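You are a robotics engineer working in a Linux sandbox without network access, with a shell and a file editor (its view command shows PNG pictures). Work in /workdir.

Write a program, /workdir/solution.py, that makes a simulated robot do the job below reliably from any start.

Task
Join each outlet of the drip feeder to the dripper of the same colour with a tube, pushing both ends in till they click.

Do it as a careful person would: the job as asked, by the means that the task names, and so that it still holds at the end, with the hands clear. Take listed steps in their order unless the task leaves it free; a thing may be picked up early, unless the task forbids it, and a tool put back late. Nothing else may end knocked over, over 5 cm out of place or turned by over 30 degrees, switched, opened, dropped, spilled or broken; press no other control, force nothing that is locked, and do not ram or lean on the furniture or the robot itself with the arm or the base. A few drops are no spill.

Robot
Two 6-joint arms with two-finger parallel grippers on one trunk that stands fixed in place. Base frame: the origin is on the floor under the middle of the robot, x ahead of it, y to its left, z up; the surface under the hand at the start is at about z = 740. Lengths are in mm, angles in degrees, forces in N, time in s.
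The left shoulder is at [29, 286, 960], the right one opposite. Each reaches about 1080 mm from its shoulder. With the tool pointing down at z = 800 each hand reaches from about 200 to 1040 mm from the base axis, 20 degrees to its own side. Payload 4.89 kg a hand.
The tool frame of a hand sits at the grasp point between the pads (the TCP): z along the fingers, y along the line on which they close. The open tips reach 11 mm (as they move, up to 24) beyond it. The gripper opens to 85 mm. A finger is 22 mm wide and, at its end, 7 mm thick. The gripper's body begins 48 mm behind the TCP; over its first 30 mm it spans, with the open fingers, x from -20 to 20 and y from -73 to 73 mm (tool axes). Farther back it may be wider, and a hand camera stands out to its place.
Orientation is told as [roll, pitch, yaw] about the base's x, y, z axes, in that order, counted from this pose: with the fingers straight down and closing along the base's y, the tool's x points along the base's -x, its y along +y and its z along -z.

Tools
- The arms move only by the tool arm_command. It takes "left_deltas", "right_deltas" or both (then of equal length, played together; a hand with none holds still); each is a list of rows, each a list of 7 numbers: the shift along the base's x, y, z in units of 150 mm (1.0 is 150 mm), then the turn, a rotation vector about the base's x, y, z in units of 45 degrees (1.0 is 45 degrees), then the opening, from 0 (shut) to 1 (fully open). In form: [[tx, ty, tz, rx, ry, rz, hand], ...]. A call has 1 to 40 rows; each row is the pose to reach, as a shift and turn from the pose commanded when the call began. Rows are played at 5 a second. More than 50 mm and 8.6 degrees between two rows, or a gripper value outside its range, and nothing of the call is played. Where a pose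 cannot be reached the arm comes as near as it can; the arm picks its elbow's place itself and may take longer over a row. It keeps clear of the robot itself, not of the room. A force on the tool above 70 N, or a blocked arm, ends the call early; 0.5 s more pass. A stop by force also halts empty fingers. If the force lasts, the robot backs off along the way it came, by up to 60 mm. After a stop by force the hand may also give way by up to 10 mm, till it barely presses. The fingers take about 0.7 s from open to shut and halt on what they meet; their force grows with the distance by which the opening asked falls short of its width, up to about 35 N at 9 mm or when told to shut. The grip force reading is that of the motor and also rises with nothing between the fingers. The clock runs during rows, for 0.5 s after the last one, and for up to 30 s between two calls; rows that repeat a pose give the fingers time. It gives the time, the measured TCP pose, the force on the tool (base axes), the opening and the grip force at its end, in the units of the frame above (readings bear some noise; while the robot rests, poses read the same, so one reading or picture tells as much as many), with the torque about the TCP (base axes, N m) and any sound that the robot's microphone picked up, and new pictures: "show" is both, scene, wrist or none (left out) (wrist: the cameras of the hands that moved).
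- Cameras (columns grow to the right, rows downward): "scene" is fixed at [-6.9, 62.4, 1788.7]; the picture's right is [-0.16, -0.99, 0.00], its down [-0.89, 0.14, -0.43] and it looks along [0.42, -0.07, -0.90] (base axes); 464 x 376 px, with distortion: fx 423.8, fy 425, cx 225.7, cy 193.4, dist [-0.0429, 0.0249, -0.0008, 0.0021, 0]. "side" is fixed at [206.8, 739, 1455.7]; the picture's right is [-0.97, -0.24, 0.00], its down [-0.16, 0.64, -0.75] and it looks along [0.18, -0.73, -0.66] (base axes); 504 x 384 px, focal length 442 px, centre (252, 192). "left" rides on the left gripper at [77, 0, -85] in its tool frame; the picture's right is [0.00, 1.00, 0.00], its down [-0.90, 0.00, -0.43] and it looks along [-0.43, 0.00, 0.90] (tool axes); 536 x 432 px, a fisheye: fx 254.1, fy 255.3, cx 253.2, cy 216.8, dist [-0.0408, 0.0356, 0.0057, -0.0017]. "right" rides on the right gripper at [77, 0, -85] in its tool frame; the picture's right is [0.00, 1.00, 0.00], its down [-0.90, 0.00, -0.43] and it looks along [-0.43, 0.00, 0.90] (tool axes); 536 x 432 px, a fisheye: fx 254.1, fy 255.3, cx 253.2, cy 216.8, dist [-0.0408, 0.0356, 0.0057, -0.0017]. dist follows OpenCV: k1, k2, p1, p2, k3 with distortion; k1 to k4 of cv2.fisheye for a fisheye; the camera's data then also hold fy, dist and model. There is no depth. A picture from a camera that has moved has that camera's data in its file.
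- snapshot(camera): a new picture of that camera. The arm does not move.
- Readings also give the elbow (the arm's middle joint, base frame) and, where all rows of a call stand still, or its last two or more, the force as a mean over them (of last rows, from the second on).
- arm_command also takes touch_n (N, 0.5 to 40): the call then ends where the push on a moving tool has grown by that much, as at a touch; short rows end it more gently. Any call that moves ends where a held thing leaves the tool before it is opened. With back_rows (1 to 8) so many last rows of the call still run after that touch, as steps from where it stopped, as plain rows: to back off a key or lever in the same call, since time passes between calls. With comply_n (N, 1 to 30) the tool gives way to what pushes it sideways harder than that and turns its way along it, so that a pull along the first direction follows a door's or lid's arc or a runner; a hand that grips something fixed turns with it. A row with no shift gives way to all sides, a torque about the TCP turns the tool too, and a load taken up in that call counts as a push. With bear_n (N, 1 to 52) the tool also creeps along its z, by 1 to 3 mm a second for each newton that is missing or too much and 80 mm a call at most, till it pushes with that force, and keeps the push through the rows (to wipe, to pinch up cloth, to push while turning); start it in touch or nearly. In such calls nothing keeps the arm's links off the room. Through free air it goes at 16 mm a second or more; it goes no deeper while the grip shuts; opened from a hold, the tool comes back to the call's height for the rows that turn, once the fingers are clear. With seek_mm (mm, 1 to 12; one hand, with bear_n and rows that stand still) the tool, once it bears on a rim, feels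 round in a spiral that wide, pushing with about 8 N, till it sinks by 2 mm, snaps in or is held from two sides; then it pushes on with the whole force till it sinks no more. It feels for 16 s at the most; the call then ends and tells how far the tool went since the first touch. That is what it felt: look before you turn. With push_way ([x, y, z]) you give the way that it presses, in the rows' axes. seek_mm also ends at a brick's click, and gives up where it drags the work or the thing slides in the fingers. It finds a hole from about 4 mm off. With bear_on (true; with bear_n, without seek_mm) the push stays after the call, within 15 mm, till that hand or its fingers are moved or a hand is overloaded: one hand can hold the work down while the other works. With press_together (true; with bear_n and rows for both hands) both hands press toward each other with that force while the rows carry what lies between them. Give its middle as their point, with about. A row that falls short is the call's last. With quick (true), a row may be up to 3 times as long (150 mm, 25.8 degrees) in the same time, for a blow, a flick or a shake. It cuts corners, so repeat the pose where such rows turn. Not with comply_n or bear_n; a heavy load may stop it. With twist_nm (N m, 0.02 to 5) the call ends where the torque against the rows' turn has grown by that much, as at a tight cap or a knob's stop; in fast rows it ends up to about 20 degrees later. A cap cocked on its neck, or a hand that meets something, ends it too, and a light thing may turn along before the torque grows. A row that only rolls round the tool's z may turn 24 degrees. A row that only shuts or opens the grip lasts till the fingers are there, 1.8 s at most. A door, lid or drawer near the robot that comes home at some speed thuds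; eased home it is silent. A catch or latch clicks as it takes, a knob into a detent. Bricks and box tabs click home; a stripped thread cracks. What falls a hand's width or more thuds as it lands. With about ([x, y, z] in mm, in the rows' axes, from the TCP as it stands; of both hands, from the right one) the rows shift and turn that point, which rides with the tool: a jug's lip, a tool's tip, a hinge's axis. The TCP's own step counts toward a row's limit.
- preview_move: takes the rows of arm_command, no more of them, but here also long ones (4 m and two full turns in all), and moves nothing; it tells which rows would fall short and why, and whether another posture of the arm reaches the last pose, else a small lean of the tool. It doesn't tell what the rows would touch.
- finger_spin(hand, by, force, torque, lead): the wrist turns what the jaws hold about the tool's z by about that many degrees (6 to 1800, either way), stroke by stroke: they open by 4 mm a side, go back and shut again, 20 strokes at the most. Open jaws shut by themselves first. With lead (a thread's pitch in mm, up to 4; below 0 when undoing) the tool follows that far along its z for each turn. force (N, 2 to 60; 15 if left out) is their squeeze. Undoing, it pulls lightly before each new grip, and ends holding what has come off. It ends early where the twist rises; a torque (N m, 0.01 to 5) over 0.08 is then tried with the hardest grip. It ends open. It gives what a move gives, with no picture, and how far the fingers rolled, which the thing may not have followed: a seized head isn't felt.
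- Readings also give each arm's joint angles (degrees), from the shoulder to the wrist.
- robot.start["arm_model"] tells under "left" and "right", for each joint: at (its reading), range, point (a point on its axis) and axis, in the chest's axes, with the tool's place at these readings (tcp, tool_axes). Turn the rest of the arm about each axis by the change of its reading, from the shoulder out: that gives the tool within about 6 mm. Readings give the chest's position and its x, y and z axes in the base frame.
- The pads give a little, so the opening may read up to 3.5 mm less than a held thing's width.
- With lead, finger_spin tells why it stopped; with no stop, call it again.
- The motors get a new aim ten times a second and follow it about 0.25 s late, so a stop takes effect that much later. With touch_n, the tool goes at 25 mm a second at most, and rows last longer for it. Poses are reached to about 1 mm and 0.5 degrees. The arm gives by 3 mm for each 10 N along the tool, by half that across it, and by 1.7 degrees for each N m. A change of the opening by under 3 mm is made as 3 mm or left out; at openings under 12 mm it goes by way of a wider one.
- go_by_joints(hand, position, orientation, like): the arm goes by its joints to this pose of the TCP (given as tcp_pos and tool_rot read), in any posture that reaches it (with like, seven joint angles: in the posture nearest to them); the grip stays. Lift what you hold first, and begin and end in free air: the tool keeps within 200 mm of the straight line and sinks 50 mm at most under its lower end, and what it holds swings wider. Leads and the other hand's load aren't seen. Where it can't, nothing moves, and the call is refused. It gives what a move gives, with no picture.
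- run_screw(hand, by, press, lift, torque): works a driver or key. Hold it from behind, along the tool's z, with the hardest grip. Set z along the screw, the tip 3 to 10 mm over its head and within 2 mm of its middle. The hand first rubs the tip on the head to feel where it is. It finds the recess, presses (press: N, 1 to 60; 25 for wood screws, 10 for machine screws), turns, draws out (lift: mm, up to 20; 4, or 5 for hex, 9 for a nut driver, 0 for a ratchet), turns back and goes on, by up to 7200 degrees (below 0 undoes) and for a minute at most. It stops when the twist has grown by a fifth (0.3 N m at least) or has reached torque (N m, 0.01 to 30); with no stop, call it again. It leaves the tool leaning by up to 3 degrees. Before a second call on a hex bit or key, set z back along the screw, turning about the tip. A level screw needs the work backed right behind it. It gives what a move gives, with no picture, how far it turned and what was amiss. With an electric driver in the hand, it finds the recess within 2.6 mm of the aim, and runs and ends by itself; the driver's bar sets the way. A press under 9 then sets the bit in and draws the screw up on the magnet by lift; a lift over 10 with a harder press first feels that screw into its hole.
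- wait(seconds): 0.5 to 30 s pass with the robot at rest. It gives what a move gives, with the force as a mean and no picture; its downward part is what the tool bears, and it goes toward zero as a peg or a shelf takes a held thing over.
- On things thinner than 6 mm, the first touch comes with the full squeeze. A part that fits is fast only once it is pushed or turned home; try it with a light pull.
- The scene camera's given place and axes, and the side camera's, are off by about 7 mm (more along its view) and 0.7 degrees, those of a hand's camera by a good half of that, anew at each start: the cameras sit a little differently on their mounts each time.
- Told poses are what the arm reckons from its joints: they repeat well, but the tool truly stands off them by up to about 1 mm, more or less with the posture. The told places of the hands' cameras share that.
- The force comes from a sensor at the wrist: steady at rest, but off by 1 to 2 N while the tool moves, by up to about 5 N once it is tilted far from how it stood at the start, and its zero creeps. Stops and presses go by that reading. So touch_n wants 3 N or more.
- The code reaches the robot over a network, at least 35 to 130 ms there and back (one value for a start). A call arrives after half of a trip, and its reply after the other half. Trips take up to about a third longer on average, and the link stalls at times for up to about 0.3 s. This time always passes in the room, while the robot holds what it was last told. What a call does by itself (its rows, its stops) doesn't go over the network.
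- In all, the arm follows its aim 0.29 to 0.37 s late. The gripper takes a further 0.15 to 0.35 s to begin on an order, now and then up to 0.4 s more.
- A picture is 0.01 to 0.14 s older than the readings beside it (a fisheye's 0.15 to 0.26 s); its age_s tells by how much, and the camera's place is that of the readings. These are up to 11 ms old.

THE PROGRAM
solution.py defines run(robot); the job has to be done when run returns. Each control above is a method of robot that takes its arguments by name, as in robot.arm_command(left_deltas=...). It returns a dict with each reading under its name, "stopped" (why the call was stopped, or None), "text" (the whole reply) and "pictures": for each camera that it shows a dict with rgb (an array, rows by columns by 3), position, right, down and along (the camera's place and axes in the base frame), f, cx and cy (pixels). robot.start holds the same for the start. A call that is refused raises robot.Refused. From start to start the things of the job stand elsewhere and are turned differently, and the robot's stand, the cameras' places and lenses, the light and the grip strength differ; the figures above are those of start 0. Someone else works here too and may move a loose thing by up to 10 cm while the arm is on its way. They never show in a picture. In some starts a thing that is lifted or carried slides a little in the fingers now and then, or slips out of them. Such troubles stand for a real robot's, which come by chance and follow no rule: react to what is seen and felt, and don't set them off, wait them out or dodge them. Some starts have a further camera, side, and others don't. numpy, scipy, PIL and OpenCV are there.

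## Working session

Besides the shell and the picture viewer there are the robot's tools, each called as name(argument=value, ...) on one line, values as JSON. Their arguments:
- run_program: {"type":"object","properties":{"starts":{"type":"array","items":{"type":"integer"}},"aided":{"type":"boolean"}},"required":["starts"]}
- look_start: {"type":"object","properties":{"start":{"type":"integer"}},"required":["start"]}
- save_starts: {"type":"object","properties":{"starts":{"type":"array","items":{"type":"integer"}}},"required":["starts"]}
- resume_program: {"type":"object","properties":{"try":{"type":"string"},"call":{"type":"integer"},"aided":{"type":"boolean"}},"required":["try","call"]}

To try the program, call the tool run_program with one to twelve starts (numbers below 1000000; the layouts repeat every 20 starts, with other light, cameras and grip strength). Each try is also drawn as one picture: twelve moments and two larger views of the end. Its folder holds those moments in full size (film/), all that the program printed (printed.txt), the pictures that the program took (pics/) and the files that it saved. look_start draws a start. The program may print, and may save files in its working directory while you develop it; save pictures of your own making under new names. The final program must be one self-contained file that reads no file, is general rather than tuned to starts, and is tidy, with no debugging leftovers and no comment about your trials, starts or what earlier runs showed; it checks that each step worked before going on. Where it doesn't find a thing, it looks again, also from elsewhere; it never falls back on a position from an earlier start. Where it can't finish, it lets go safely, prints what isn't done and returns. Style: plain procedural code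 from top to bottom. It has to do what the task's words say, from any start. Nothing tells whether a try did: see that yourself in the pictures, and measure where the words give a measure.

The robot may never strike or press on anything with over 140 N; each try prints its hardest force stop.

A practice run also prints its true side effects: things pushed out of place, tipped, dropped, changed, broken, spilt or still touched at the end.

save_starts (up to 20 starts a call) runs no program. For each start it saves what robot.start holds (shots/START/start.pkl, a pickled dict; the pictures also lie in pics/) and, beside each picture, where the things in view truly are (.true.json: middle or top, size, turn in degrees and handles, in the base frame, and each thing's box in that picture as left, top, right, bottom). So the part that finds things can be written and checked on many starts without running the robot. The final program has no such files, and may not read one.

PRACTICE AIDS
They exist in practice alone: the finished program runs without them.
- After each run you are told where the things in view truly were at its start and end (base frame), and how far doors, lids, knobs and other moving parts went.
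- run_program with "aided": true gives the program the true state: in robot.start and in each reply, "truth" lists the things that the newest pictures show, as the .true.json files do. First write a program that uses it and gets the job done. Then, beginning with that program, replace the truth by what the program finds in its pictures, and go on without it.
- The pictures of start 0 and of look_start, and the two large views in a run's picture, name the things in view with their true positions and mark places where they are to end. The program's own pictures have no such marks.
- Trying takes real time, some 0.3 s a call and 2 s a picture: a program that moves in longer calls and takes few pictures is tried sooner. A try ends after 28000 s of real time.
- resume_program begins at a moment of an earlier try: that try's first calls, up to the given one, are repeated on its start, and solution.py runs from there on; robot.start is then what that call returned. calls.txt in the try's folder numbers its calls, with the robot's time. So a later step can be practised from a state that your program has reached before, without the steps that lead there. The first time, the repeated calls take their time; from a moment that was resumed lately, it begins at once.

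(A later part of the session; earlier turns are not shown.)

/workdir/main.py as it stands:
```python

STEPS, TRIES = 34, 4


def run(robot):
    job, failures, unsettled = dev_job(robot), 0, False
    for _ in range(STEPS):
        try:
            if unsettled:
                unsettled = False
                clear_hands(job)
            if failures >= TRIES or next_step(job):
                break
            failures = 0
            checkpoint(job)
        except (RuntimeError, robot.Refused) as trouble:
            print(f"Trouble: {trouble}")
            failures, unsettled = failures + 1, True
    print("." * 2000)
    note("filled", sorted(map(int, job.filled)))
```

View /workdir/v/a.png

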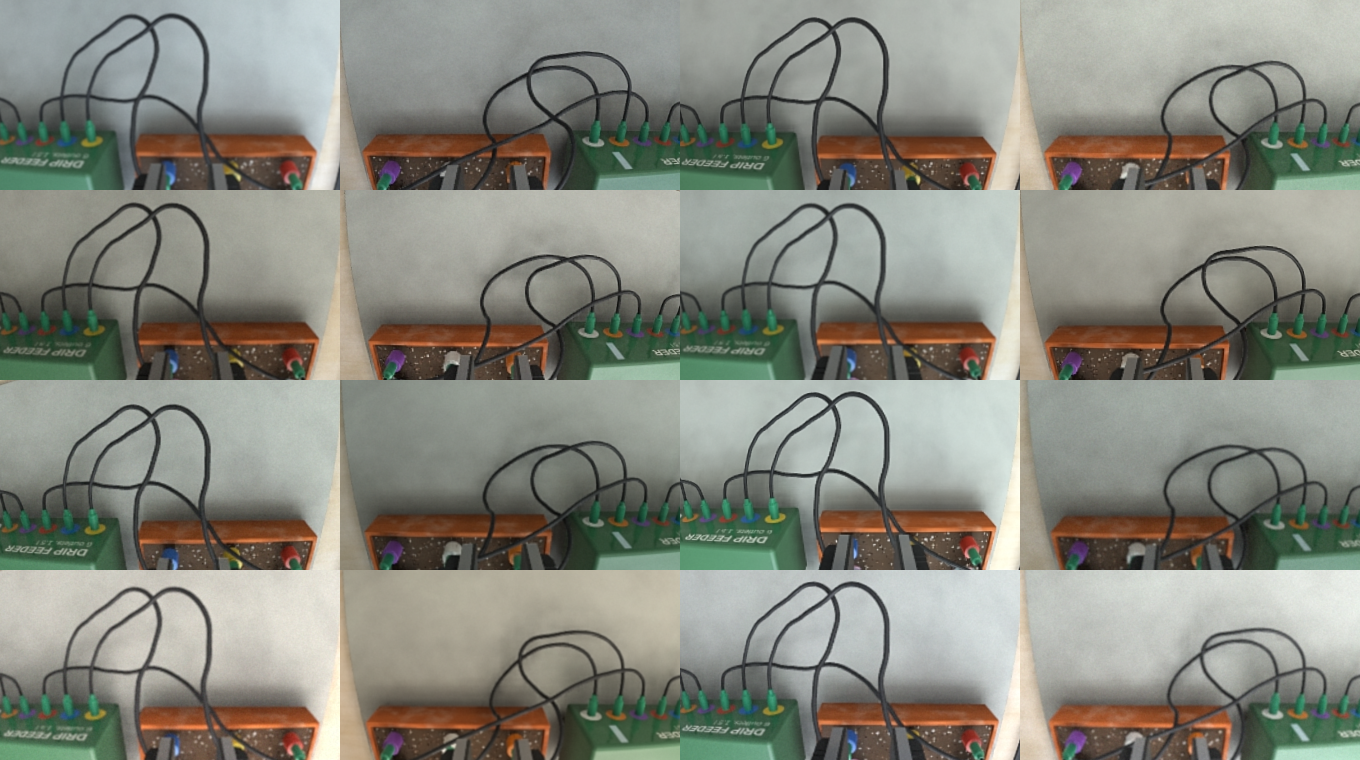

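run_program(starts=[1000,2002,3003,4010,5013,6017,7018,8019,123403,234510,345602,456717])

```text
start 1000: the program ran to its end; ended at 708 s after 584 calls; force stops 0; side effects: none; picture: runs/032_start1000/film.png
truly, at the start (base frame, mm): drip tube middle [371.0, 227.0, 752.0]; tube end middle [346.0, 352.0, 755.0], turned 42.0 degrees; tube end middle [390.0, 353.0, 755.0], turned 33.0 degrees; drip tube middle [377.0, -57.0, 752.0]; tube end middle [353.0, 67.0, 755.0], turned 42.0 degrees; tube end middle [396.0, 68.0, 755.0], turned 33.0 degrees; drip tube middle [383.0, -342.0, 752.0]; tube end middle [359.0, -218.0, 755.0], turned 42.0 degrees; tube end middle [403.0, -217.0, 755.0], turned 33.0 degrees; drip tube middle [459.0, 229.0, 752.0]; tube end middle [434.0, 354.0, 755.0], turned 42.0 degrees; tube end middle [478.0, 355.0, 755.0], turned 33.0 degrees; drip tube middle [465.0, -55.0, 752.0]; tube end middle [440.0, 69.0, 755.0], turned 42.0 degrees; tube end middle [484.0, 70.0, 755.0], turned 33.0 degrees; drip tube middle [471.0, -340.0, 752.0]
truly, at the end (base frame, mm): drip tube middle [519.0, -214.0, 845.0]; tube end middle [583.0, -384.0, 839.0], turned -176.0 degrees; tube end middle [537.0, -40.0, 791.0], turned 126.0 degrees; drip tube middle [462.0, 131.0, 840.0]; tube end middle [570.0, 186.0, 840.0], turned -120.0 degrees; tube end middle [534.0, 40.0, 791.0], turned 97.0 degrees; drip tube middle [495.0, -170.0, 819.0]; tube end middle [579.0, -224.0, 839.0], turned 157.0 degrees; tube end middle [537.0, -80.0, 791.0], turned 83.0 degrees; drip tube middle [464.0, 183.0, 851.0]; tube end middle [569.0, 266.0, 839.0], turned -141.0 degrees; tube end middle [534.0, 80.0, 791.0], turned 119.0 degrees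; drip tube middle [505.0, 177.0, 828.0]; tube end middle [566.0, 345.0, 839.0], turned -132.0 degrees; tube end middle [535.0, 1.0, 791.0], turned 84.0 degrees; drip tube middle [512.0, -227.0, 811.0]
4.4] tip 2.8 match 0.88
  693   socket [-0.   0.2  0. ] clarity 0.55 drift 0.2
  693   probe [0. 0.] 0
  696   push 0 0 depth 2.2 load 2.5 [-0.2  0.9] False
  696   push 0 0 depth 4.0 load 5.7 [0.4 0.9] False
  697   push 0 0 depth 6.4 load 6.7 [0.4 0.2] False
  698   push 0 0 depth 7.8 load 12.1 [ 0.3 -0.5] False
  700   heard snap
  700   push 0 0 depth 12.1 load 8.2 [-1.   1.4] True
  703 checkpoint call 578
  708 over 0 tubes sure 1.00 []
.......................................................................................................................................................................................................................................................................................................................................................................................................................................................................................................................................................................................................................................................................................................................................................................................................................................................................................................................................................................................................................................................................................................................................................................................................................................................................................................................................................................................................................................................................................................................................................................................................................................................................................................................................................................................................................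.........................................................................................................................................................................................................................................................
  708 filled [0, 1, 2, 3, 4, 5, 6, 7, 8, 9, 10, 11]

start 2002: the program ran to its end; ended at 768 s after 571 calls; force stops 0; side effects: none; picture: runs/032_start2002/film.png
truly, at the start (base frame, mm): drip tube middle [467.0, 89.0, 752.0]; tube end middle [450.0, 214.0, 755.0], turned 38.0 degrees; tube end middle [494.0, 213.0, 755.0], turned 30.0 degrees; drip tube middle [455.0, -196.0, 752.0]; tube end middle [439.0, -70.0, 755.0], turned 38.0 degrees; tube end middle [483.0, -72.0, 755.0], turned 30.0 degrees; drip tube middle [444.0, -481.0, 752.0]; tube end middle [427.0, -355.0, 755.0], turned 38.0 degrees; tube end middle [471.0, -357.0, 755.0], turned 30.0 degrees; drip tube middle [555.0, 85.0, 752.0]; tube end middle [538.0, 211.0, 755.0], turned 38.0 degrees; tube end middle [582.0, 209.0, 755.0], turned 30.0 degrees; drip tube middle [543.0, -199.0, 752.0]; tube end middle [527.0, -74.0, 755.0], turned 38.0 degrees; tube end middle [571.0, -76.0, 755.0], turned 30.0 degrees; drip tube middle [532.0, -484.0, 752.0]
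truly, at the end (base frame, mm): drip tube middle [596.0, -360.0, 849.0]; tube end middle [641.0, -534.0, 839.0], turned 171.0 degrees; tube end middle [616.0, -189.0, 791.0], turned 104.0 degrees; drip tube middle [552.0, -14.0, 839.0]; tube end middle [663.0, 35.0, 839.0], turned -120.0 degrees; tube end middle [619.0, -108.0, 791.0], turned 98.0 degrees; drip tube middle [576.0, -315.0, 813.0]; tube end middle [647.0, -375.0, 840.0], turned 149.0 degrees; tube end middle [614.0, -228.0, 791.0], turned 78.0 degrees; drip tube middle [556.0, 38.0, 849.0]; tube end middle [666.0, 115.0, 839.0], turned -138.0 degrees; tube end middle [621.0, -68.0, 791.0], turned 106.0 degrees; drip tube middle [599.0, 30.0, 828.0]; tube end middle [670.0, 194.0, 840.0], turned -126.0 degrees; tube end middle [618.0, -148.0, 791.0], turned 84.0 degrees; drip tube middle [570.0, -375.0, 809.0]
ity 0.54 drift 1.4
  750   probe [0. 0.] 0
  753   push 0 0 depth 2.1 load 2.6 [-1.2  0.1] False
  754   push 0 0 depth 3.6 load 5.4 [-0.8 -0.4] False
  755   push 0 0 depth 6.0 load 6.3 [-0.6  0.3] False
  756   push 0 0 depth 6.9 load 13.1 [-0.5 -0.1] False
  758   push 0 0 depth 8.0 load 19.5 [-0.3 -0.4] False
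  759   heard snap
  759   push 0 0 depth 12.4 load 11.4 [-1.5 -0.2] True
  762 checkpoint call 565
  767 over 0 tubes sure 1.00 []
................................................................................................................................................................................................................................................................................................................................................................................................................................................................................................................................................................................................................................................................................................................................................................................................................................................................................................................................................................................................................................................................................................................................................................................................................................................................................................................................................................................................................................................................................................................................................................................................................................................................................................................................................................................................................................................................................................................................................................................................................................................................................
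  767 filled [0, 1, 2, 3, 4, 5, 6, 7, 8, 9, 10, 11]

start 3003: the program ran to its end; ended at 746 s after 580 calls; force stops 0; side effects: none; picture: runs/032_start3003/film.png
truly, at the start (base frame, mm): drip tube middle [274.0, 190.0, 752.0]; tube end middle [253.0, 315.0, 755.0], turned 40.0 degrees; tube end middle [297.0, 314.0, 755.0], turned 32.0 degrees; drip tube middle [272.0, -95.0, 752.0]; tube end middle [251.0, 30.0, 755.0], turned 40.0 degrees; tube end middle [295.0, 29.0, 755.0], turned 32.0 degrees; drip tube middle [270.0, -380.0, 752.0]; tube end middle [249.0, -255.0, 755.0], turned 40.0 degrees; tube end middle [293.0, -256.0, 755.0], turned 32.0 degrees; drip tube middle [362.0, 189.0, 752.0]; tube end middle [341.0, 314.0, 755.0], turned 40.0 degrees; tube end middle [385.0, 314.0, 755.0], turned 32.0 degrees; drip tube middle [360.0, -96.0, 752.0]; tube end middle [339.0, 29.0, 755.0], turned 40.0 degrees; tube end middle [383.0, 29.0, 755.0], turned 32.0 degrees; drip tube middle [358.0, -381.0, 752.0]
truly, at the end (base frame, mm): drip tube middle [414.0, -258.0, 829.0]; tube end middle [467.0, -428.0, 839.0], turned 179.0 degrees; tube end middle [432.0, -83.0, 791.0], turned 159.0 degrees; drip tube middle [363.0, 89.0, 839.0]; tube end middle [472.0, 142.0, 840.0], turned -118.0 degrees; tube end middle [433.0, -2.0, 791.0], turned 109.0 degrees; drip tube middle [383.0, -210.0, 824.0]; tube end middle [469.0, -268.0, 840.0], turned 151.0 degrees; tube end middle [431.0, -122.0, 792.0], turned 122.0 degrees; drip tube middle [364.0, 142.0, 850.0]; tube end middle [472.0, 222.0, 840.0], turned -138.0 degrees; tube end middle [432.0, 38.0, 791.0], turned -180.0 degrees; drip tube middle [407.0, 135.0, 827.0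]; tube end middle [473.0, 301.0, 839.0], turned -123.0 degrees; tube end middle [432.0, -42.0, 791.0], turned 82.0 degrees; drip tube middle [411.0, -263.0, 812.0]
clarity 0.69 drift 0.0
  728   probe [0. 0.] 0
  731   push 0 0 depth 2.8 load 2.7 [0.4 1.5] False
  732   push 0 0 depth 4.1 load 3.6 [-0.   0.3] False
  733   push 0 0 depth 7.0 load 4.3 [ 0.2 -0.4] False
  734   push 0 0 depth 8.2 load 10.1 [-0.1 -0.6] False
  735   push 0 0 depth 9.7 load 14.6 [0.2 1.7] False
  736   heard snap
  736   push 0 0 depth 13.4 load 11.1 [ 0.1 -0.4] True
  740 checkpoint call 574
  746 over 0 tubes sure 1.00 []
............................................................................................................................................................................................................................................................................................................................................................................................................................................................................................................................................................................................................................................................................................................................................................................................................................................................................................................................................................................................................................................................................................................................................................................................................................................................................................................................................................................................................................................................................................................................................................................................................................................................................................................................................................................................................................................................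....................................................................................................................................................................................................................
  746 filled [0, 1, 2, 3, 4, 5, 6, 7, 8, 9, 10, 11]

start 4010: the program ran to its end; ended at 700 s after 583 calls; force stops 0; side effects: none; picture: runs/032_start4010/film.png
truly, at the start (base frame, mm): drip tube middle [327.0, 72.0, 752.0]; tube end middle [296.0, 195.0, 755.0], turned 45.0 degrees; tube end middle [340.0, 198.0, 755.0], turned 36.0 degrees; drip tube middle [346.0, -212.0, 752.0]; tube end middle [316.0, -89.0, 755.0], turned 45.0 degrees; tube end middle [360.0, -86.0, 755.0], turned 36.0 degrees; drip tube middle [366.0, -497.0, 752.0]; tube end middle [335.0, -374.0, 755.0], turned 45.0 degrees; tube end middle [379.0, -371.0, 755.0], turned 36.0 degrees; drip tube middle [414.0, 78.0, 752.0]; tube end middle [384.0, 201.0, 755.0], turned 45.0 degrees; tube end middle [428.0, 204.0, 755.0], turned 36.0 degrees; drip tube middle [434.0, -206.0, 752.0]; tube end middle [404.0, -83.0, 755.0], turned 45.0 degrees; tube end middle [448.0, -80.0, 755.0], turned 36.0 degrees; drip tube middle [454.0, -490.0, 752.0]
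truly, at the end (base frame, mm): drip tube middle [499.0, -362.0, 850.0]; tube end middle [567.0, -529.0, 840.0], turned -175.0 degrees; tube end middle [505.0, -188.0, 791.0], turned -139.0 degrees; drip tube middle [422.0, -21.0, 840.0]; tube end middle [528.0, 39.0, 840.0], turned -117.0 degrees; tube end middle [499.0, -107.0, 791.0], turned -148.0 degrees; drip tube middle [469.0, -318.0, 819.0]; tube end middle [556.0, -369.0, 840.0], turned 156.0 degrees; tube end middle [507.0, -227.0, 791.0], turned 88.0 degrees; drip tube middle [421.0, 31.0, 849.0]; tube end middle [522.0, 119.0, 839.0], turned -126.0 degrees; tube end middle [497.0, -67.0, 791.0], turned -150.0 degrees; drip tube middle [463.0, 28.0, 828.0]; tube end middle [517.0, 199.0, 839.0], turned -122.0 degrees; tube end middle [502.0, -147.0, 791.0], turned 86.0 degrees; drip tube middle [490.0, -374.0, 810.0]
 2.4] tip 2.6 match 0.90
  686   socket [-0.2  0.2 -0. ] clarity 0.66 drift -0.3
  686   probe [0. 0.] 0
  688   push 0 0 depth 2.7 load 2.7 [0.7 0.8] False
  689   push 0 0 depth 3.7 load 4.6 [0.  0.4] False
  690   push 0 0 depth 6.4 load 6.0 [0.2 0.7] False
  691   push 0 0 depth 7.6 load 11.7 [-0.2  0.9] False
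  692   heard snap
  692   push 0 0 depth 11.8 load 8.2 [-0.3  0.1] True
  695 checkpoint call 577
  700 over 0 tubes sure 1.00 []
................................................................................................................................................................................................................................................................................................................................................................................................................................................................................................................................................................................................................................................................................................................................................................................................................................................................................................................................................................................................................................................................................................................................................................................................................................................................................................................................................................................................................................................................................................................................................................................................................................................................................................................................................................................................................................................................................................................................................................................................................................................................................
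  700 filled [0, 1, 2, 3, 4, 5, 6, 7, 8, 9, 10, 11]

start 5013: the program ran to its end; ended at 741 s after 584 calls; force stops 0; side effects: none; picture: runs/032_start5013/film.png
truly, at the start (base frame, mm): drip tube middle [433.0, 168.0, 752.0]; tube end middle [405.0, 291.0, 755.0], turned 44.0 degrees; tube end middle [449.0, 294.0, 755.0], turned 35.0 degrees; drip tube middle [449.0, -117.0, 752.0]; tube end middle [421.0, 6.0, 755.0], turned 44.0 degrees; tube end middle [465.0, 9.0, 755.0], turned 35.0 degrees; drip tube middle [465.0, -401.0, 752.0]; tube end middle [437.0, -278.0, 755.0], turned 44.0 degrees; tube end middle [481.0, -276.0, 755.0], turned 35.0 degrees; drip tube middle [521.0, 173.0, 752.0]; tube end middle [493.0, 296.0, 755.0], turned 44.0 degrees; tube end middle [536.0, 298.0, 755.0], turned 35.0 degrees; drip tube middle [537.0, -112.0, 752.0]; tube end middle [509.0, 11.0, 755.0], turned 44.0 degrees; tube end middle [552.0, 14.0, 755.0], turned 35.0 degrees; drip tube middle [553.0, -396.0, 752.0]
truly, at the end (base frame, mm): drip tube middle [601.0, -269.0, 832.0]; tube end middle [666.0, -436.0, 839.0], turned 176.0 degrees; tube end middle [609.0, -94.0, 791.0], turned 91.0 degrees; drip tube middle [527.0, 74.0, 840.0]; tube end middle [634.0, 132.0, 840.0], turned -120.0 degrees; tube end middle [603.0, -14.0, 791.0], turned -176.0 degrees; drip tube middle [565.0, -225.0, 824.0]; tube end middle [657.0, -276.0, 839.0], turned 159.0 degrees; tube end middle [610.0, -134.0, 792.0], turned 120.0 degrees; drip tube middle [528.0, 125.0, 851.0]; tube end middle [630.0, 212.0, 839.0], turned -131.0 degrees; tube end middle [602.0, 26.0, 791.0], turned 100.0 degrees; drip tube middle [570.0, 122.0, 828.0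]; tube end middle [625.0, 292.0, 839.0], turned -125.0 degrees; tube end middle [606.0, -53.0, 791.0], turned 87.0 degrees; drip tube middle [594.0, -278.0, 811.0]
9] tip 1.8 match 0.86
  725   socket [-0.9  1.7  0. ] clarity 0.54 drift 0.4
  725   probe [0. 0.] 0
  728   push 0 0 depth 2.4 load 4.6 [-2.2  0.5] False
  729   push 0 0 depth 4.5 load 3.4 [-0.6 -0.2] False
  730   push 0 0 depth 5.7 load 8.3 [-0.5 -0.2] False
  731   push 0 0 depth 6.9 load 13.6 [-0.1  0.4] False
  732   heard snap
  732   push 0 0 depth 11.4 load 9.4 [0.4 0.2] True
  736 checkpoint call 578
  741 over 0 tubes sure 1.00 []
............................................................................................................................................................................................................................................................................................................................................................................................................................................................................................................................................................................................................................................................................................................................................................................................................................................................................................................................................................................................................................................................................................................................................................................................................................................................................................................................................................................................................................................................................................................................................................................................................................................................................................................................................................................................................................................................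....................................................................................................................................................................................................................
  741 filled [0, 1, 2, 3, 4, 5, 6, 7, 8, 9, 10, 11]

start 6017: the program ran to its end; ended at 667 s after 561 calls; force stops 0; side effects: none; picture: runs/032_start6017/film.png
truly, at the start (base frame, mm): drip tube middle [280.0, 180.0, 752.0]; tube end middle [257.0, 304.0, 755.0], turned 41.0 degrees; tube end middle [301.0, 305.0, 755.0], turned 33.0 degrees; drip tube middle [283.0, -105.0, 752.0]; tube end middle [260.0, 19.0, 755.0], turned 41.0 degrees; tube end middle [304.0, 20.0, 755.0], turned 33.0 degrees; drip tube middle [286.0, -390.0, 752.0]; tube end middle [263.0, -266.0, 755.0], turned 41.0 degrees; tube end middle [307.0, -265.0, 755.0], turned 33.0 degrees; drip tube middle [368.0, 181.0, 752.0]; tube end middle [345.0, 305.0, 755.0], turned 41.0 degrees; tube end middle [389.0, 306.0, 755.0], turned 33.0 degrees; drip tube middle [371.0, -104.0, 752.0]; tube end middle [348.0, 20.0, 755.0], turned 41.0 degrees; tube end middle [392.0, 21.0, 755.0], turned 33.0 degrees; drip tube middle [374.0, -389.0, 752.0]
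truly, at the end (base frame, mm): drip tube middle [279.0, 180.0, 752.0]; tube end middle [257.0, 304.0, 755.0], turned 29.0 degrees; tube end middle [301.0, 305.0, 756.0], turned 71.0 degrees; drip tube middle [375.0, 85.0, 822.0]; tube end middle [479.0, 136.0, 840.0], turned -117.0 degrees; tube end middle [442.0, -9.0, 791.0], turned 112.0 degrees; drip tube middle [399.0, -217.0, 829.0]; tube end middle [483.0, -274.0, 840.0], turned 155.0 degrees; tube end middle [443.0, -129.0, 791.0], turned 92.0 degrees; drip tube middle [323.0, 88.0, 783.0]; tube end middle [443.0, 135.0, 810.0], turned -132.0 degrees; tube end middle [441.0, 31.0, 791.0], turned 143.0 degrees; drip tube middle [415.0, 128.0, 824.0]; tube end middle [477.0, 295.0, 839.0], turned -125.0 degrees; tube end middle [442.0, -49.0, 791.0], turned 86.0 degrees; drip tube middle [408.0, -277.0, 814.0]
e 0.40 [[10.1, 208.9, 6.5, -6.5, -0.0]]
  602 over 1 tubes sure -0.06 []
Trouble: there was no room to drag a tube
  633 over 1 tubes sure -0.05 []
  637 over 1 tubes sure -0.05 []
  642 over 1 tubes sure 0.77 [[-13.4, 211.8, 6.5, 173.8, 0.0]]
Trouble: there was no room to drag a tube
  650 over 1 tubes sure -0.05 []
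  654 over 1 tubes sure -0.05 []
  660 over 1 tubes sure 0.78 [[-13.5, 212.3, 6.5, 172.5, 0.0]]
Trouble: there was no room to drag a tube
................................................................................................................................................................................................................................................................................................................................................................................................................................................................................................................................................................................................................................................................................................................................................................................................................................................................................................................................................................................................................................................................................................................................................................................................................................................................................................................................................................................................................................................................................................................................................................................................................................................................................................................................................................................................................................................................................................................................................................................................................................................................................
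  667 filled [0, 1, 3, 4, 5, 6, 8, 9, 10]

start 7018: the program ran to its end; ended at 680 s after 579 calls; force stops 0; side effects: none; picture: runs/032_start7018/film.png
truly, at the start (base frame, mm): drip tube middle [389.0, 207.0, 752.0]; tube end middle [368.0, 332.0, 755.0], turned 40.0 degrees; tube end middle [412.0, 332.0, 755.0], turned 32.0 degrees; drip tube middle [388.0, -78.0, 752.0]; tube end middle [367.0, 47.0, 755.0], turned 40.0 degrees; tube end middle [411.0, 47.0, 755.0], turned 32.0 degrees; drip tube middle [386.0, -363.0, 752.0]; tube end middle [365.0, -238.0, 755.0], turned 40.0 degrees; tube end middle [409.0, -238.0, 755.0], turned 32.0 degrees; drip tube middle [477.0, 206.0, 752.0]; tube end middle [456.0, 331.0, 755.0], turned 40.0 degrees; tube end middle [500.0, 331.0, 755.0], turned 32.0 degrees; drip tube middle [476.0, -79.0, 752.0]; tube end middle [455.0, 46.0, 755.0], turned 40.0 degrees; tube end middle [499.0, 46.0, 755.0], turned 32.0 degrees; drip tube middle [474.0, -364.0, 752.0]
truly, at the end (base frame, mm): drip tube middle [528.0, -241.0, 833.0]; tube end middle [584.0, -410.0, 839.0], turned 176.0 degrees; tube end middle [547.0, -66.0, 791.0], turned -141.0 degrees; drip tube middle [478.0, 107.0, 840.0]; tube end middle [587.0, 160.0, 839.0], turned -119.0 degrees; tube end middle [548.0, 15.0, 791.0], turned 164.0 degrees; drip tube middle [498.0, -192.0, 828.0]; tube end middle [585.0, -250.0, 840.0], turned 155.0 degrees; tube end middle [547.0, -105.0, 791.0], turned 104.0 degrees; drip tube middle [480.0, 159.0, 850.0]; tube end middle [587.0, 239.0, 839.0], turned -139.0 degrees; tube end middle [548.0, 55.0, 791.0], turned 157.0 degrees; drip tube middle [523.0, 154.0, 828.0]; tube end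 middle [588.0, 319.0, 839.0], turned -125.0 degrees; tube end middle [547.0, -24.0, 791.0], turned 82.0 degrees; drip tube middle [520.0, -250.0, 810.0]
] clarity 0.70 drift 0.6
  665   probe [0. 0.] 0
  667   push 0 0 depth 2.3 load 0.3 [ 0. -1.] False
  668   push 0 0 depth 4.0 load 3.0 [-0.3 -0.7] False
  669   push 0 0 depth 6.7 load 4.1 [ 0.1 -0.3] False
  670   push 0 0 depth 8.1 load 9.7 [-0.1 -0.3] False
  671   push 0 0 depth 9.4 load 14.5 [-0.2 -0.3] False
  672   heard snap
  672   push 0 0 depth 13.2 load 8.4 [0.4 1.9] True
  674 checkpoint call 573
  680 over 0 tubes sure 1.00 []
.......................................................................................................................................................................................................................................................................................................................................................................................................................................................................................................................................................................................................................................................................................................................................................................................................................................................................................................................................................................................................................................................................................................................................................................................................................................................................................................................................................................................................................................................................................................................................................................................................................................................................................................................................................................................................................................................................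.........................................................................................................................................................................................................
  680 filled [0, 1, 2, 3, 4, 5, 6, 7, 8, 9, 10, 11]

start 8019: the program ran to its end; ended at 719 s after 575 calls; force stops 0; side effects: none; picture: runs/032_start8019/film.png
truly, at the start (base frame, mm): drip tube middle [302.0, 237.0, 752.0]; tube end middle [276.0, 361.0, 755.0], turned 43.0 degrees; tube end middle [320.0, 362.0, 755.0], turned 34.0 degrees; drip tube middle [313.0, -48.0, 752.0]; tube end middle [286.0, 76.0, 755.0], turned 43.0 degrees; tube end middle [330.0, 78.0, 755.0], turned 34.0 degrees; drip tube middle [323.0, -333.0, 752.0]; tube end middle [297.0, -209.0, 755.0], turned 43.0 degrees; tube end middle [341.0, -207.0, 755.0], turned 34.0 degrees; drip tube middle [390.0, 240.0, 752.0]; tube end middle [364.0, 364.0, 755.0], turned 43.0 degrees; tube end middle [408.0, 366.0, 755.0], turned 34.0 degrees; drip tube middle [401.0, -45.0, 752.0]; tube end middle [374.0, 79.0, 755.0], turned 43.0 degrees; tube end middle [418.0, 81.0, 755.0], turned 34.0 degrees; drip tube middle [411.0, -330.0, 752.0]
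truly, at the end (base frame, mm): drip tube middle [457.0, -203.0, 846.0]; tube end middle [523.0, -372.0, 839.0], turned -172.0 degrees; tube end middle [471.0, -29.0, 791.0], turned -98.0 degrees; drip tube middle [395.0, 142.0, 839.0]; tube end middle [502.0, 198.0, 840.0], turned -120.0 degrees; tube end middle [468.0, 52.0, 791.0], turned 109.0 degrees; drip tube middle [431.0, -159.0, 817.0]; tube end middle [517.0, -212.0, 839.0], turned 156.0 degrees; tube end middle [473.0, -68.0, 791.0], turned 88.0 degrees; drip tube middle [395.0, 193.0, 849.0]; tube end middle [499.0, 278.0, 839.0], turned -128.0 degrees; tube end middle [468.0, 92.0, 791.0], turned 163.0 degrees; drip tube middle [438.0, 188.0, 828.0]; tube end middle [496.0, 357.0, 839.0], turned -124.0 degrees; tube end middle [471.0, 12.0, 791.0], turned 88.0 degrees; drip tube middle [450.0, -214.0, 810.0]
 tip 2.0 match 0.88
  704   socket [ 0.1  0.1 -0. ] clarity 0.54 drift 0.9
  704   probe [0. 0.] 0
  706   push 0 0 depth 2.9 load 3.0 [-0.1 -0.2] False
  707   push 0 0 depth 3.8 load 4.9 [-0.8 -0.4] False
  708   push 0 0 depth 6.6 load 6.6 [-0.3 -0.2] False
  710   push 0 0 depth 8.1 load 11.9 [-0.8 -0.2] False
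  711   heard snap
  711   push 0 0 depth 12.4 load 8.0 [ 2.6 -0.8] True
  713 checkpoint call 569
  718 over 0 tubes sure 1.00 []
................................................................................................................................................................................................................................................................................................................................................................................................................................................................................................................................................................................................................................................................................................................................................................................................................................................................................................................................................................................................................................................................................................................................................................................................................................................................................................................................................................................................................................................................................................................................................................................................................................................................................................................................................................................................................................................................................................................................................................................................................................................................................
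  718 filled [0, 1, 2, 3, 4, 5, 6, 7, 8, 9, 10, 11]

start 123403: the program ran to its end; ended at 766 s after 604 calls; force stops 0; side effects: none; picture: runs/032_start123403/film.png
truly, at the start (base frame, mm): drip tube middle [274.0, 190.0, 752.0]; tube end middle [253.0, 315.0, 755.0], turned 40.0 degrees; tube end middle [297.0, 314.0, 755.0], turned 32.0 degrees; drip tube middle [272.0, -95.0, 752.0]; tube end middle [251.0, 30.0, 755.0], turned 40.0 degrees; tube end middle [295.0, 29.0, 755.0], turned 32.0 degrees; drip tube middle [270.0, -380.0, 752.0]; tube end middle [249.0, -255.0, 755.0], turned 40.0 degrees; tube end middle [293.0, -256.0, 755.0], turned 32.0 degrees; drip tube middle [362.0, 189.0, 752.0]; tube end middle [341.0, 314.0, 755.0], turned 40.0 degrees; tube end middle [385.0, 314.0, 755.0], turned 32.0 degrees; drip tube middle [360.0, -96.0, 752.0]; tube end middle [339.0, 29.0, 755.0], turned 40.0 degrees; tube end middle [383.0, 29.0, 755.0], turned 32.0 degrees; drip tube middle [358.0, -381.0, 752.0]
truly, at the end (base frame, mm): drip tube middle [415.0, -257.0, 828.0]; tube end middle [468.0, -427.0, 839.0], turned -169.0 degrees; tube end middle [432.0, -82.0, 791.0], turned 90.0 degrees; drip tube middle [363.0, 90.0, 840.0]; tube end middle [472.0, 142.0, 839.0], turned -120.0 degrees; tube end middle [433.0, -2.0, 791.0], turned 101.0 degrees; drip tube middle [380.0, -210.0, 826.0]; tube end middle [469.0, -268.0, 839.0], turned 156.0 degrees; tube end middle [432.0, -122.0, 792.0], turned 120.0 degrees; drip tube middle [365.0, 142.0, 850.0]; tube end middle [473.0, 222.0, 839.0], turned -138.0 degrees; tube end middle [433.0, 38.0, 791.0], turned 110.0 degrees; drip tube middle [407.0, 136.0, 828.0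]; tube end middle [474.0, 302.0, 840.0], turned -124.0 degrees; tube end middle [432.0, -41.0, 791.0], turned 83.0 degrees; drip tube middle [412.0, -263.0, 814.0]
1] tip 2.3 match 0.91
  750   socket [ 0.8  0.2 -0. ] clarity 0.58 drift 1.0
  750   probe [0. 0.] 0
  753   push 0 0 depth 2.5 load 2.4 [-0.1  0.9] False
  754   push 0 0 depth 3.4 load 4.3 [-0.2  0.4] False
  755   push 0 0 depth 6.4 load 6.9 [-0.  -0.3] False
  756   push 0 0 depth 7.6 load 11.0 [-1.  -0.1] False
  757   heard snap
  757   push 0 0 depth 11.9 load 7.9 [0.9 2.4] True
  760 checkpoint call 598
  765 over 0 tubes sure 1.00 []
............................................................................................................................................................................................................................................................................................................................................................................................................................................................................................................................................................................................................................................................................................................................................................................................................................................................................................................................................................................................................................................................................................................................................................................................................................................................................................................................................................................................................................................................................................................................................................................................................................................................................................................................................................................................................................................................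....................................................................................................................................................................................................................
  765 filled [0, 1, 2, 3, 4, 5, 6, 7, 8, 9, 10, 11]

start 234510: the program ran to its end; ended at 752 s after 592 calls; force stops 0; side effects: none; picture: runs/032_start234510/film.png
truly, at the start (base frame, mm): drip tube middle [327.0, 72.0, 752.0]; tube end middle [296.0, 195.0, 755.0], turned 45.0 degrees; tube end middle [340.0, 198.0, 755.0], turned 36.0 degrees; drip tube middle [346.0, -212.0, 752.0]; tube end middle [316.0, -89.0, 755.0], turned 45.0 degrees; tube end middle [360.0, -86.0, 755.0], turned 36.0 degrees; drip tube middle [366.0, -497.0, 752.0]; tube end middle [335.0, -374.0, 755.0], turned 45.0 degrees; tube end middle [379.0, -371.0, 755.0], turned 36.0 degrees; drip tube middle [414.0, 78.0, 752.0]; tube end middle [384.0, 201.0, 755.0], turned 45.0 degrees; tube end middle [428.0, 204.0, 755.0], turned 36.0 degrees; drip tube middle [434.0, -206.0, 752.0]; tube end middle [404.0, -83.0, 755.0], turned 45.0 degrees; tube end middle [448.0, -80.0, 755.0], turned 36.0 degrees; drip tube middle [454.0, -490.0, 752.0]
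truly, at the end (base frame, mm): drip tube middle [500.0, -361.0, 850.0]; tube end middle [567.0, -529.0, 840.0], turned 176.0 degrees; tube end middle [505.0, -188.0, 791.0], turned 132.0 degrees; drip tube middle [422.0, -20.0, 838.0]; tube end middle [528.0, 39.0, 840.0], turned -119.0 degrees; tube end middle [499.0, -107.0, 791.0], turned 117.0 degrees; drip tube middle [470.0, -317.0, 818.0]; tube end middle [556.0, -369.0, 839.0], turned 156.0 degrees; tube end middle [508.0, -227.0, 791.0], turned 85.0 degrees; drip tube middle [421.0, 31.0, 848.0]; tube end middle [522.0, 119.0, 839.0], turned -129.0 degrees; tube end middle [496.0, -67.0, 791.0], turned 112.0 degrees; drip tube middle [464.0, 29.0, 827.0]; tube end middle [517.0, 199.0, 840.0], turned -124.0 degrees; tube end middle [502.0, -147.0, 791.0], turned 85.0 degrees; drip tube middle [493.0, -372.0, 810.0]
   3.2] tip 0.9 match 0.85
  736   socket [ 0.  1. -0.] clarity 0.61 drift 0.5
  736   probe [0. 0.] 0
  739   push 0 0 depth 2.1 load 1.7 [-1.2  1.3] False
  740   push 0 0 depth 4.1 load 3.7 [0.1 0.9] False
  741   push 0 0 depth 6.6 load 4.7 [0.1 1.2] False
  743   push 0 0 depth 7.7 load 10.4 [-0.1  0.7] False
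  744   heard snap
  744   push 0 0 depth 11.9 load 6.7 [-0.3  0.9] True
  747 checkpoint call 586
  752 over 0 tubes sure 1.00 []
................................................................................................................................................................................................................................................................................................................................................................................................................................................................................................................................................................................................................................................................................................................................................................................................................................................................................................................................................................................................................................................................................................................................................................................................................................................................................................................................................................................................................................................................................................................................................................................................................................................................................................................................................................................................................................................................................................................................................................................................................................................................................
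  752 filled [0, 1, 2, 3, 4, 5, 6, 7, 8, 9, 10, 11]

start 345602: the program ran to its end; ended at 869 s after 721 calls; force stops 0; side effects: none; picture: runs/032_start345602/film.png
truly, at the start (base frame, mm): drip tube middle [467.0, 89.0, 752.0]; tube end middle [450.0, 214.0, 755.0], turned 38.0 degrees; tube end middle [494.0, 213.0, 755.0], turned 30.0 degrees; drip tube middle [455.0, -196.0, 752.0]; tube end middle [439.0, -70.0, 755.0], turned 38.0 degrees; tube end middle [483.0, -72.0, 755.0], turned 30.0 degrees; drip tube middle [444.0, -481.0, 752.0]; tube end middle [427.0, -355.0, 755.0], turned 38.0 degrees; tube end middle [471.0, -357.0, 755.0], turned 30.0 degrees; drip tube middle [555.0, 85.0, 752.0]; tube end middle [538.0, 211.0, 755.0], turned 38.0 degrees; tube end middle [582.0, 209.0, 755.0], turned 30.0 degrees; drip tube middle [543.0, -199.0, 752.0]; tube end middle [527.0, -74.0, 755.0], turned 38.0 degrees; tube end middle [571.0, -76.0, 755.0], turned 30.0 degrees; drip tube middle [532.0, -484.0, 752.0]
truly, at the end (base frame, mm): drip tube middle [617.0, -52.0, 840.0]; tube end middle [667.0, 114.0, 839.0], turned -147.0 degrees; tube end middle [616.0, -189.0, 791.0], turned 88.0 degrees; drip tube middle [560.0, -7.0, 816.0]; tube end middle [663.0, 34.0, 839.0], turned -119.0 degrees; tube end middle [619.0, -109.0, 791.0], turned 100.0 degrees; drip tube middle [564.0, -314.0, 826.0]; tube end middle [647.0, -375.0, 839.0], turned 149.0 degrees; tube end middle [614.0, -229.0, 791.0], turned 87.0 degrees; drip tube middle [500.0, -19.0, 777.0]; tube end middle [617.0, 30.0, 775.0], turned -170.0 degrees; tube end middle [621.0, -69.0, 791.0], turned 98.0 degrees; drip tube middle [600.0, 31.0, 820.0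]; tube end middle [670.0, 194.0, 839.0], turned -124.0 degrees; tube end middle [617.0, -148.0, 791.0], turned 78.0 degrees; drip tube middle [570.0, -373.0, 813.0]
] True
  816 checkpoint call 676
  822 over 0 tubes sure 0.79 [[-18.8, 193.4, 6.5, 194.8, 0.0]]
Trouble: there was no room to drag a tube
  828 over 0 tubes sure 0.78 [[-19.1, 193.5, 6.5, 193.5, 0.0]]
Trouble: there was no room to drag a tube
  834 over 0 tubes sure 0.78 [[2.4, 199.0, 6.5, 14.4, -0.0]]
Trouble: there was no room to drag a tube
  865 over 0 tubes sure 0.80 [[-18.3, 193.3, 6.5, 193.5, 0.0]]
Trouble: there was no room to drag a tube
.......................................................................................................................................................................................................................................................................................................................................................................................................................................................................................................................................................................................................................................................................................................................................................................................................................................................................................................................................................................................................................................................................................................................................................................................................................................................................................................................................................................................................................................................................................................................................................................................................................................................................................................................................................................................................................................................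.........................................................................................................................................................................................................................
  869 filled [0, 1, 2, 3, 4, 5, 6, 7, 8, 9, 10]

start 456717: the program ran to its end; ended at 723 s after 575 calls; force stops 0; side effects: none; picture: runs/032_start456717/film.png
truly, at the start (base frame, mm): drip tube middle [280.0, 180.0, 752.0]; tube end middle [257.0, 304.0, 755.0], turned 41.0 degrees; tube end middle [301.0, 305.0, 755.0], turned 33.0 degrees; drip tube middle [283.0, -105.0, 752.0]; tube end middle [260.0, 19.0, 755.0], turned 41.0 degrees; tube end middle [304.0, 20.0, 755.0], turned 33.0 degrees; drip tube middle [286.0, -390.0, 752.0]; tube end middle [263.0, -266.0, 755.0], turned 41.0 degrees; tube end middle [307.0, -265.0, 755.0], turned 33.0 degrees; drip tube middle [368.0, 181.0, 752.0]; tube end middle [345.0, 305.0, 755.0], turned 41.0 degrees; tube end middle [389.0, 306.0, 755.0], turned 33.0 degrees; drip tube middle [371.0, -104.0, 752.0]; tube end middle [348.0, 20.0, 755.0], turned 41.0 degrees; tube end middle [392.0, 21.0, 755.0], turned 33.0 degrees; drip tube middle [374.0, -389.0, 752.0]
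truly, at the end (base frame, mm): drip tube middle [426.0, -265.0, 834.0]; tube end middle [485.0, -434.0, 839.0], turned -175.0 degrees; tube end middle [443.0, -90.0, 791.0], turned 106.0 degrees; drip tube middle [370.0, 82.0, 840.0]; tube end middle [479.0, 136.0, 839.0], turned -121.0 degrees; tube end middle [442.0, -9.0, 791.0], turned 110.0 degrees; drip tube middle [393.0, -217.0, 829.0]; tube end middle [483.0, -274.0, 840.0], turned 157.0 degrees; tube end middle [443.0, -129.0, 792.0], turned 147.0 degrees; drip tube middle [371.0, 134.0, 851.0]; tube end middle [478.0, 216.0, 839.0], turned -142.0 degrees; tube end middle [441.0, 31.0, 791.0], turned 127.0 degrees; drip tube middle [415.0, 128.0, 827.0]; tube end middle [477.0, 295.0, 840.0], turned -122.0 degrees; tube end middle [442.0, -48.0, 791.0], turned 83.0 degrees; drip tube middle [415.0, -275.0, 810.0]
] tip 2.3 match 0.89
  708   socket [ 0.6  0.3 -0. ] clarity 0.54 drift -0.3
  708   probe [0. 0.] 0
  711   push 0 0 depth 2.3 load 2.6 [-0.6  1.3] False
  712   push 0 0 depth 3.9 load 5.9 [-0.2  1. ] False
  713   push 0 0 depth 6.4 load 7.1 [-0.5  0.9] False
  714   push 0 0 depth 7.5 load 11.4 [-0.4  0.8] False
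  715   heard snap
  715   push 0 0 depth 12.2 load 8.4 [0.6 0.5] True
  718 checkpoint call 569
  723 over 0 tubes sure 1.00 []
................................................................................................................................................................................................................................................................................................................................................................................................................................................................................................................................................................................................................................................................................................................................................................................................................................................................................................................................................................................................................................................................................................................................................................................................................................................................................................................................................................................................................................................................................................................................................................................................................................................................................................................................................................................................................................................................................................................................................................................................................................................................................
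  723 filled [0, 1, 2, 3, 4, 5, 6, 7, 8, 9, 10, 11]
```

```bash
cd /workdir && ls && wc -l src/*.py main.py && ls runs | tail -30
```

```text
a.txt
b.txt
base.py
bias.py
brief.py
build.sh
cam.py
crop.py
dev.py
ed.py
kin.py
lint.py
main.py
main_full.py
mm.py
mont.py
p1.py
pics
rep.py
runs
shots
show.py
solution.py
src
src_015
src_023
src_027
src_030
src_old
start0
t1.py
t2.py
t3.py
t4.py
t5.py
t6.py
t7.py
t8.py
tr.py
u1.py
u10.py
u2.py
u3.py
u4.py
u5.py
u6.py
u7.py
u8.py
u9.py
v
w1.py
w2.py
w3.py
w4.py
w5.py
x1.py
x2.py
x3.py
x4.py
x5.py
y1.py
y2.py
y3.py
y4.py
y5.py
y6.py
y7.py
  136 src/a_core.py
  162 src/b_fixtures.py
  154 src/c_tubes.py
  218 src/d_motion.py
  108 src/e_survey.py
  579 src/f_job.py
   63 src/z_dev.py
   20 main.py
 1440 total
026_start3
027_start63
027_start73
028_start3
029_start70
029_start83
030_start81
030_start84
030_start85
030_start96
031_start86
031_start87
031_start88
031_start89
031_start91
031_start92
031_start94
031_start95
032_start1000
032_start123403
032_start2002
032_start234510
032_start3003
032_start345602
032_start4010
032_start456717
032_start5013
032_start6017
032_start7018
032_start8019
```

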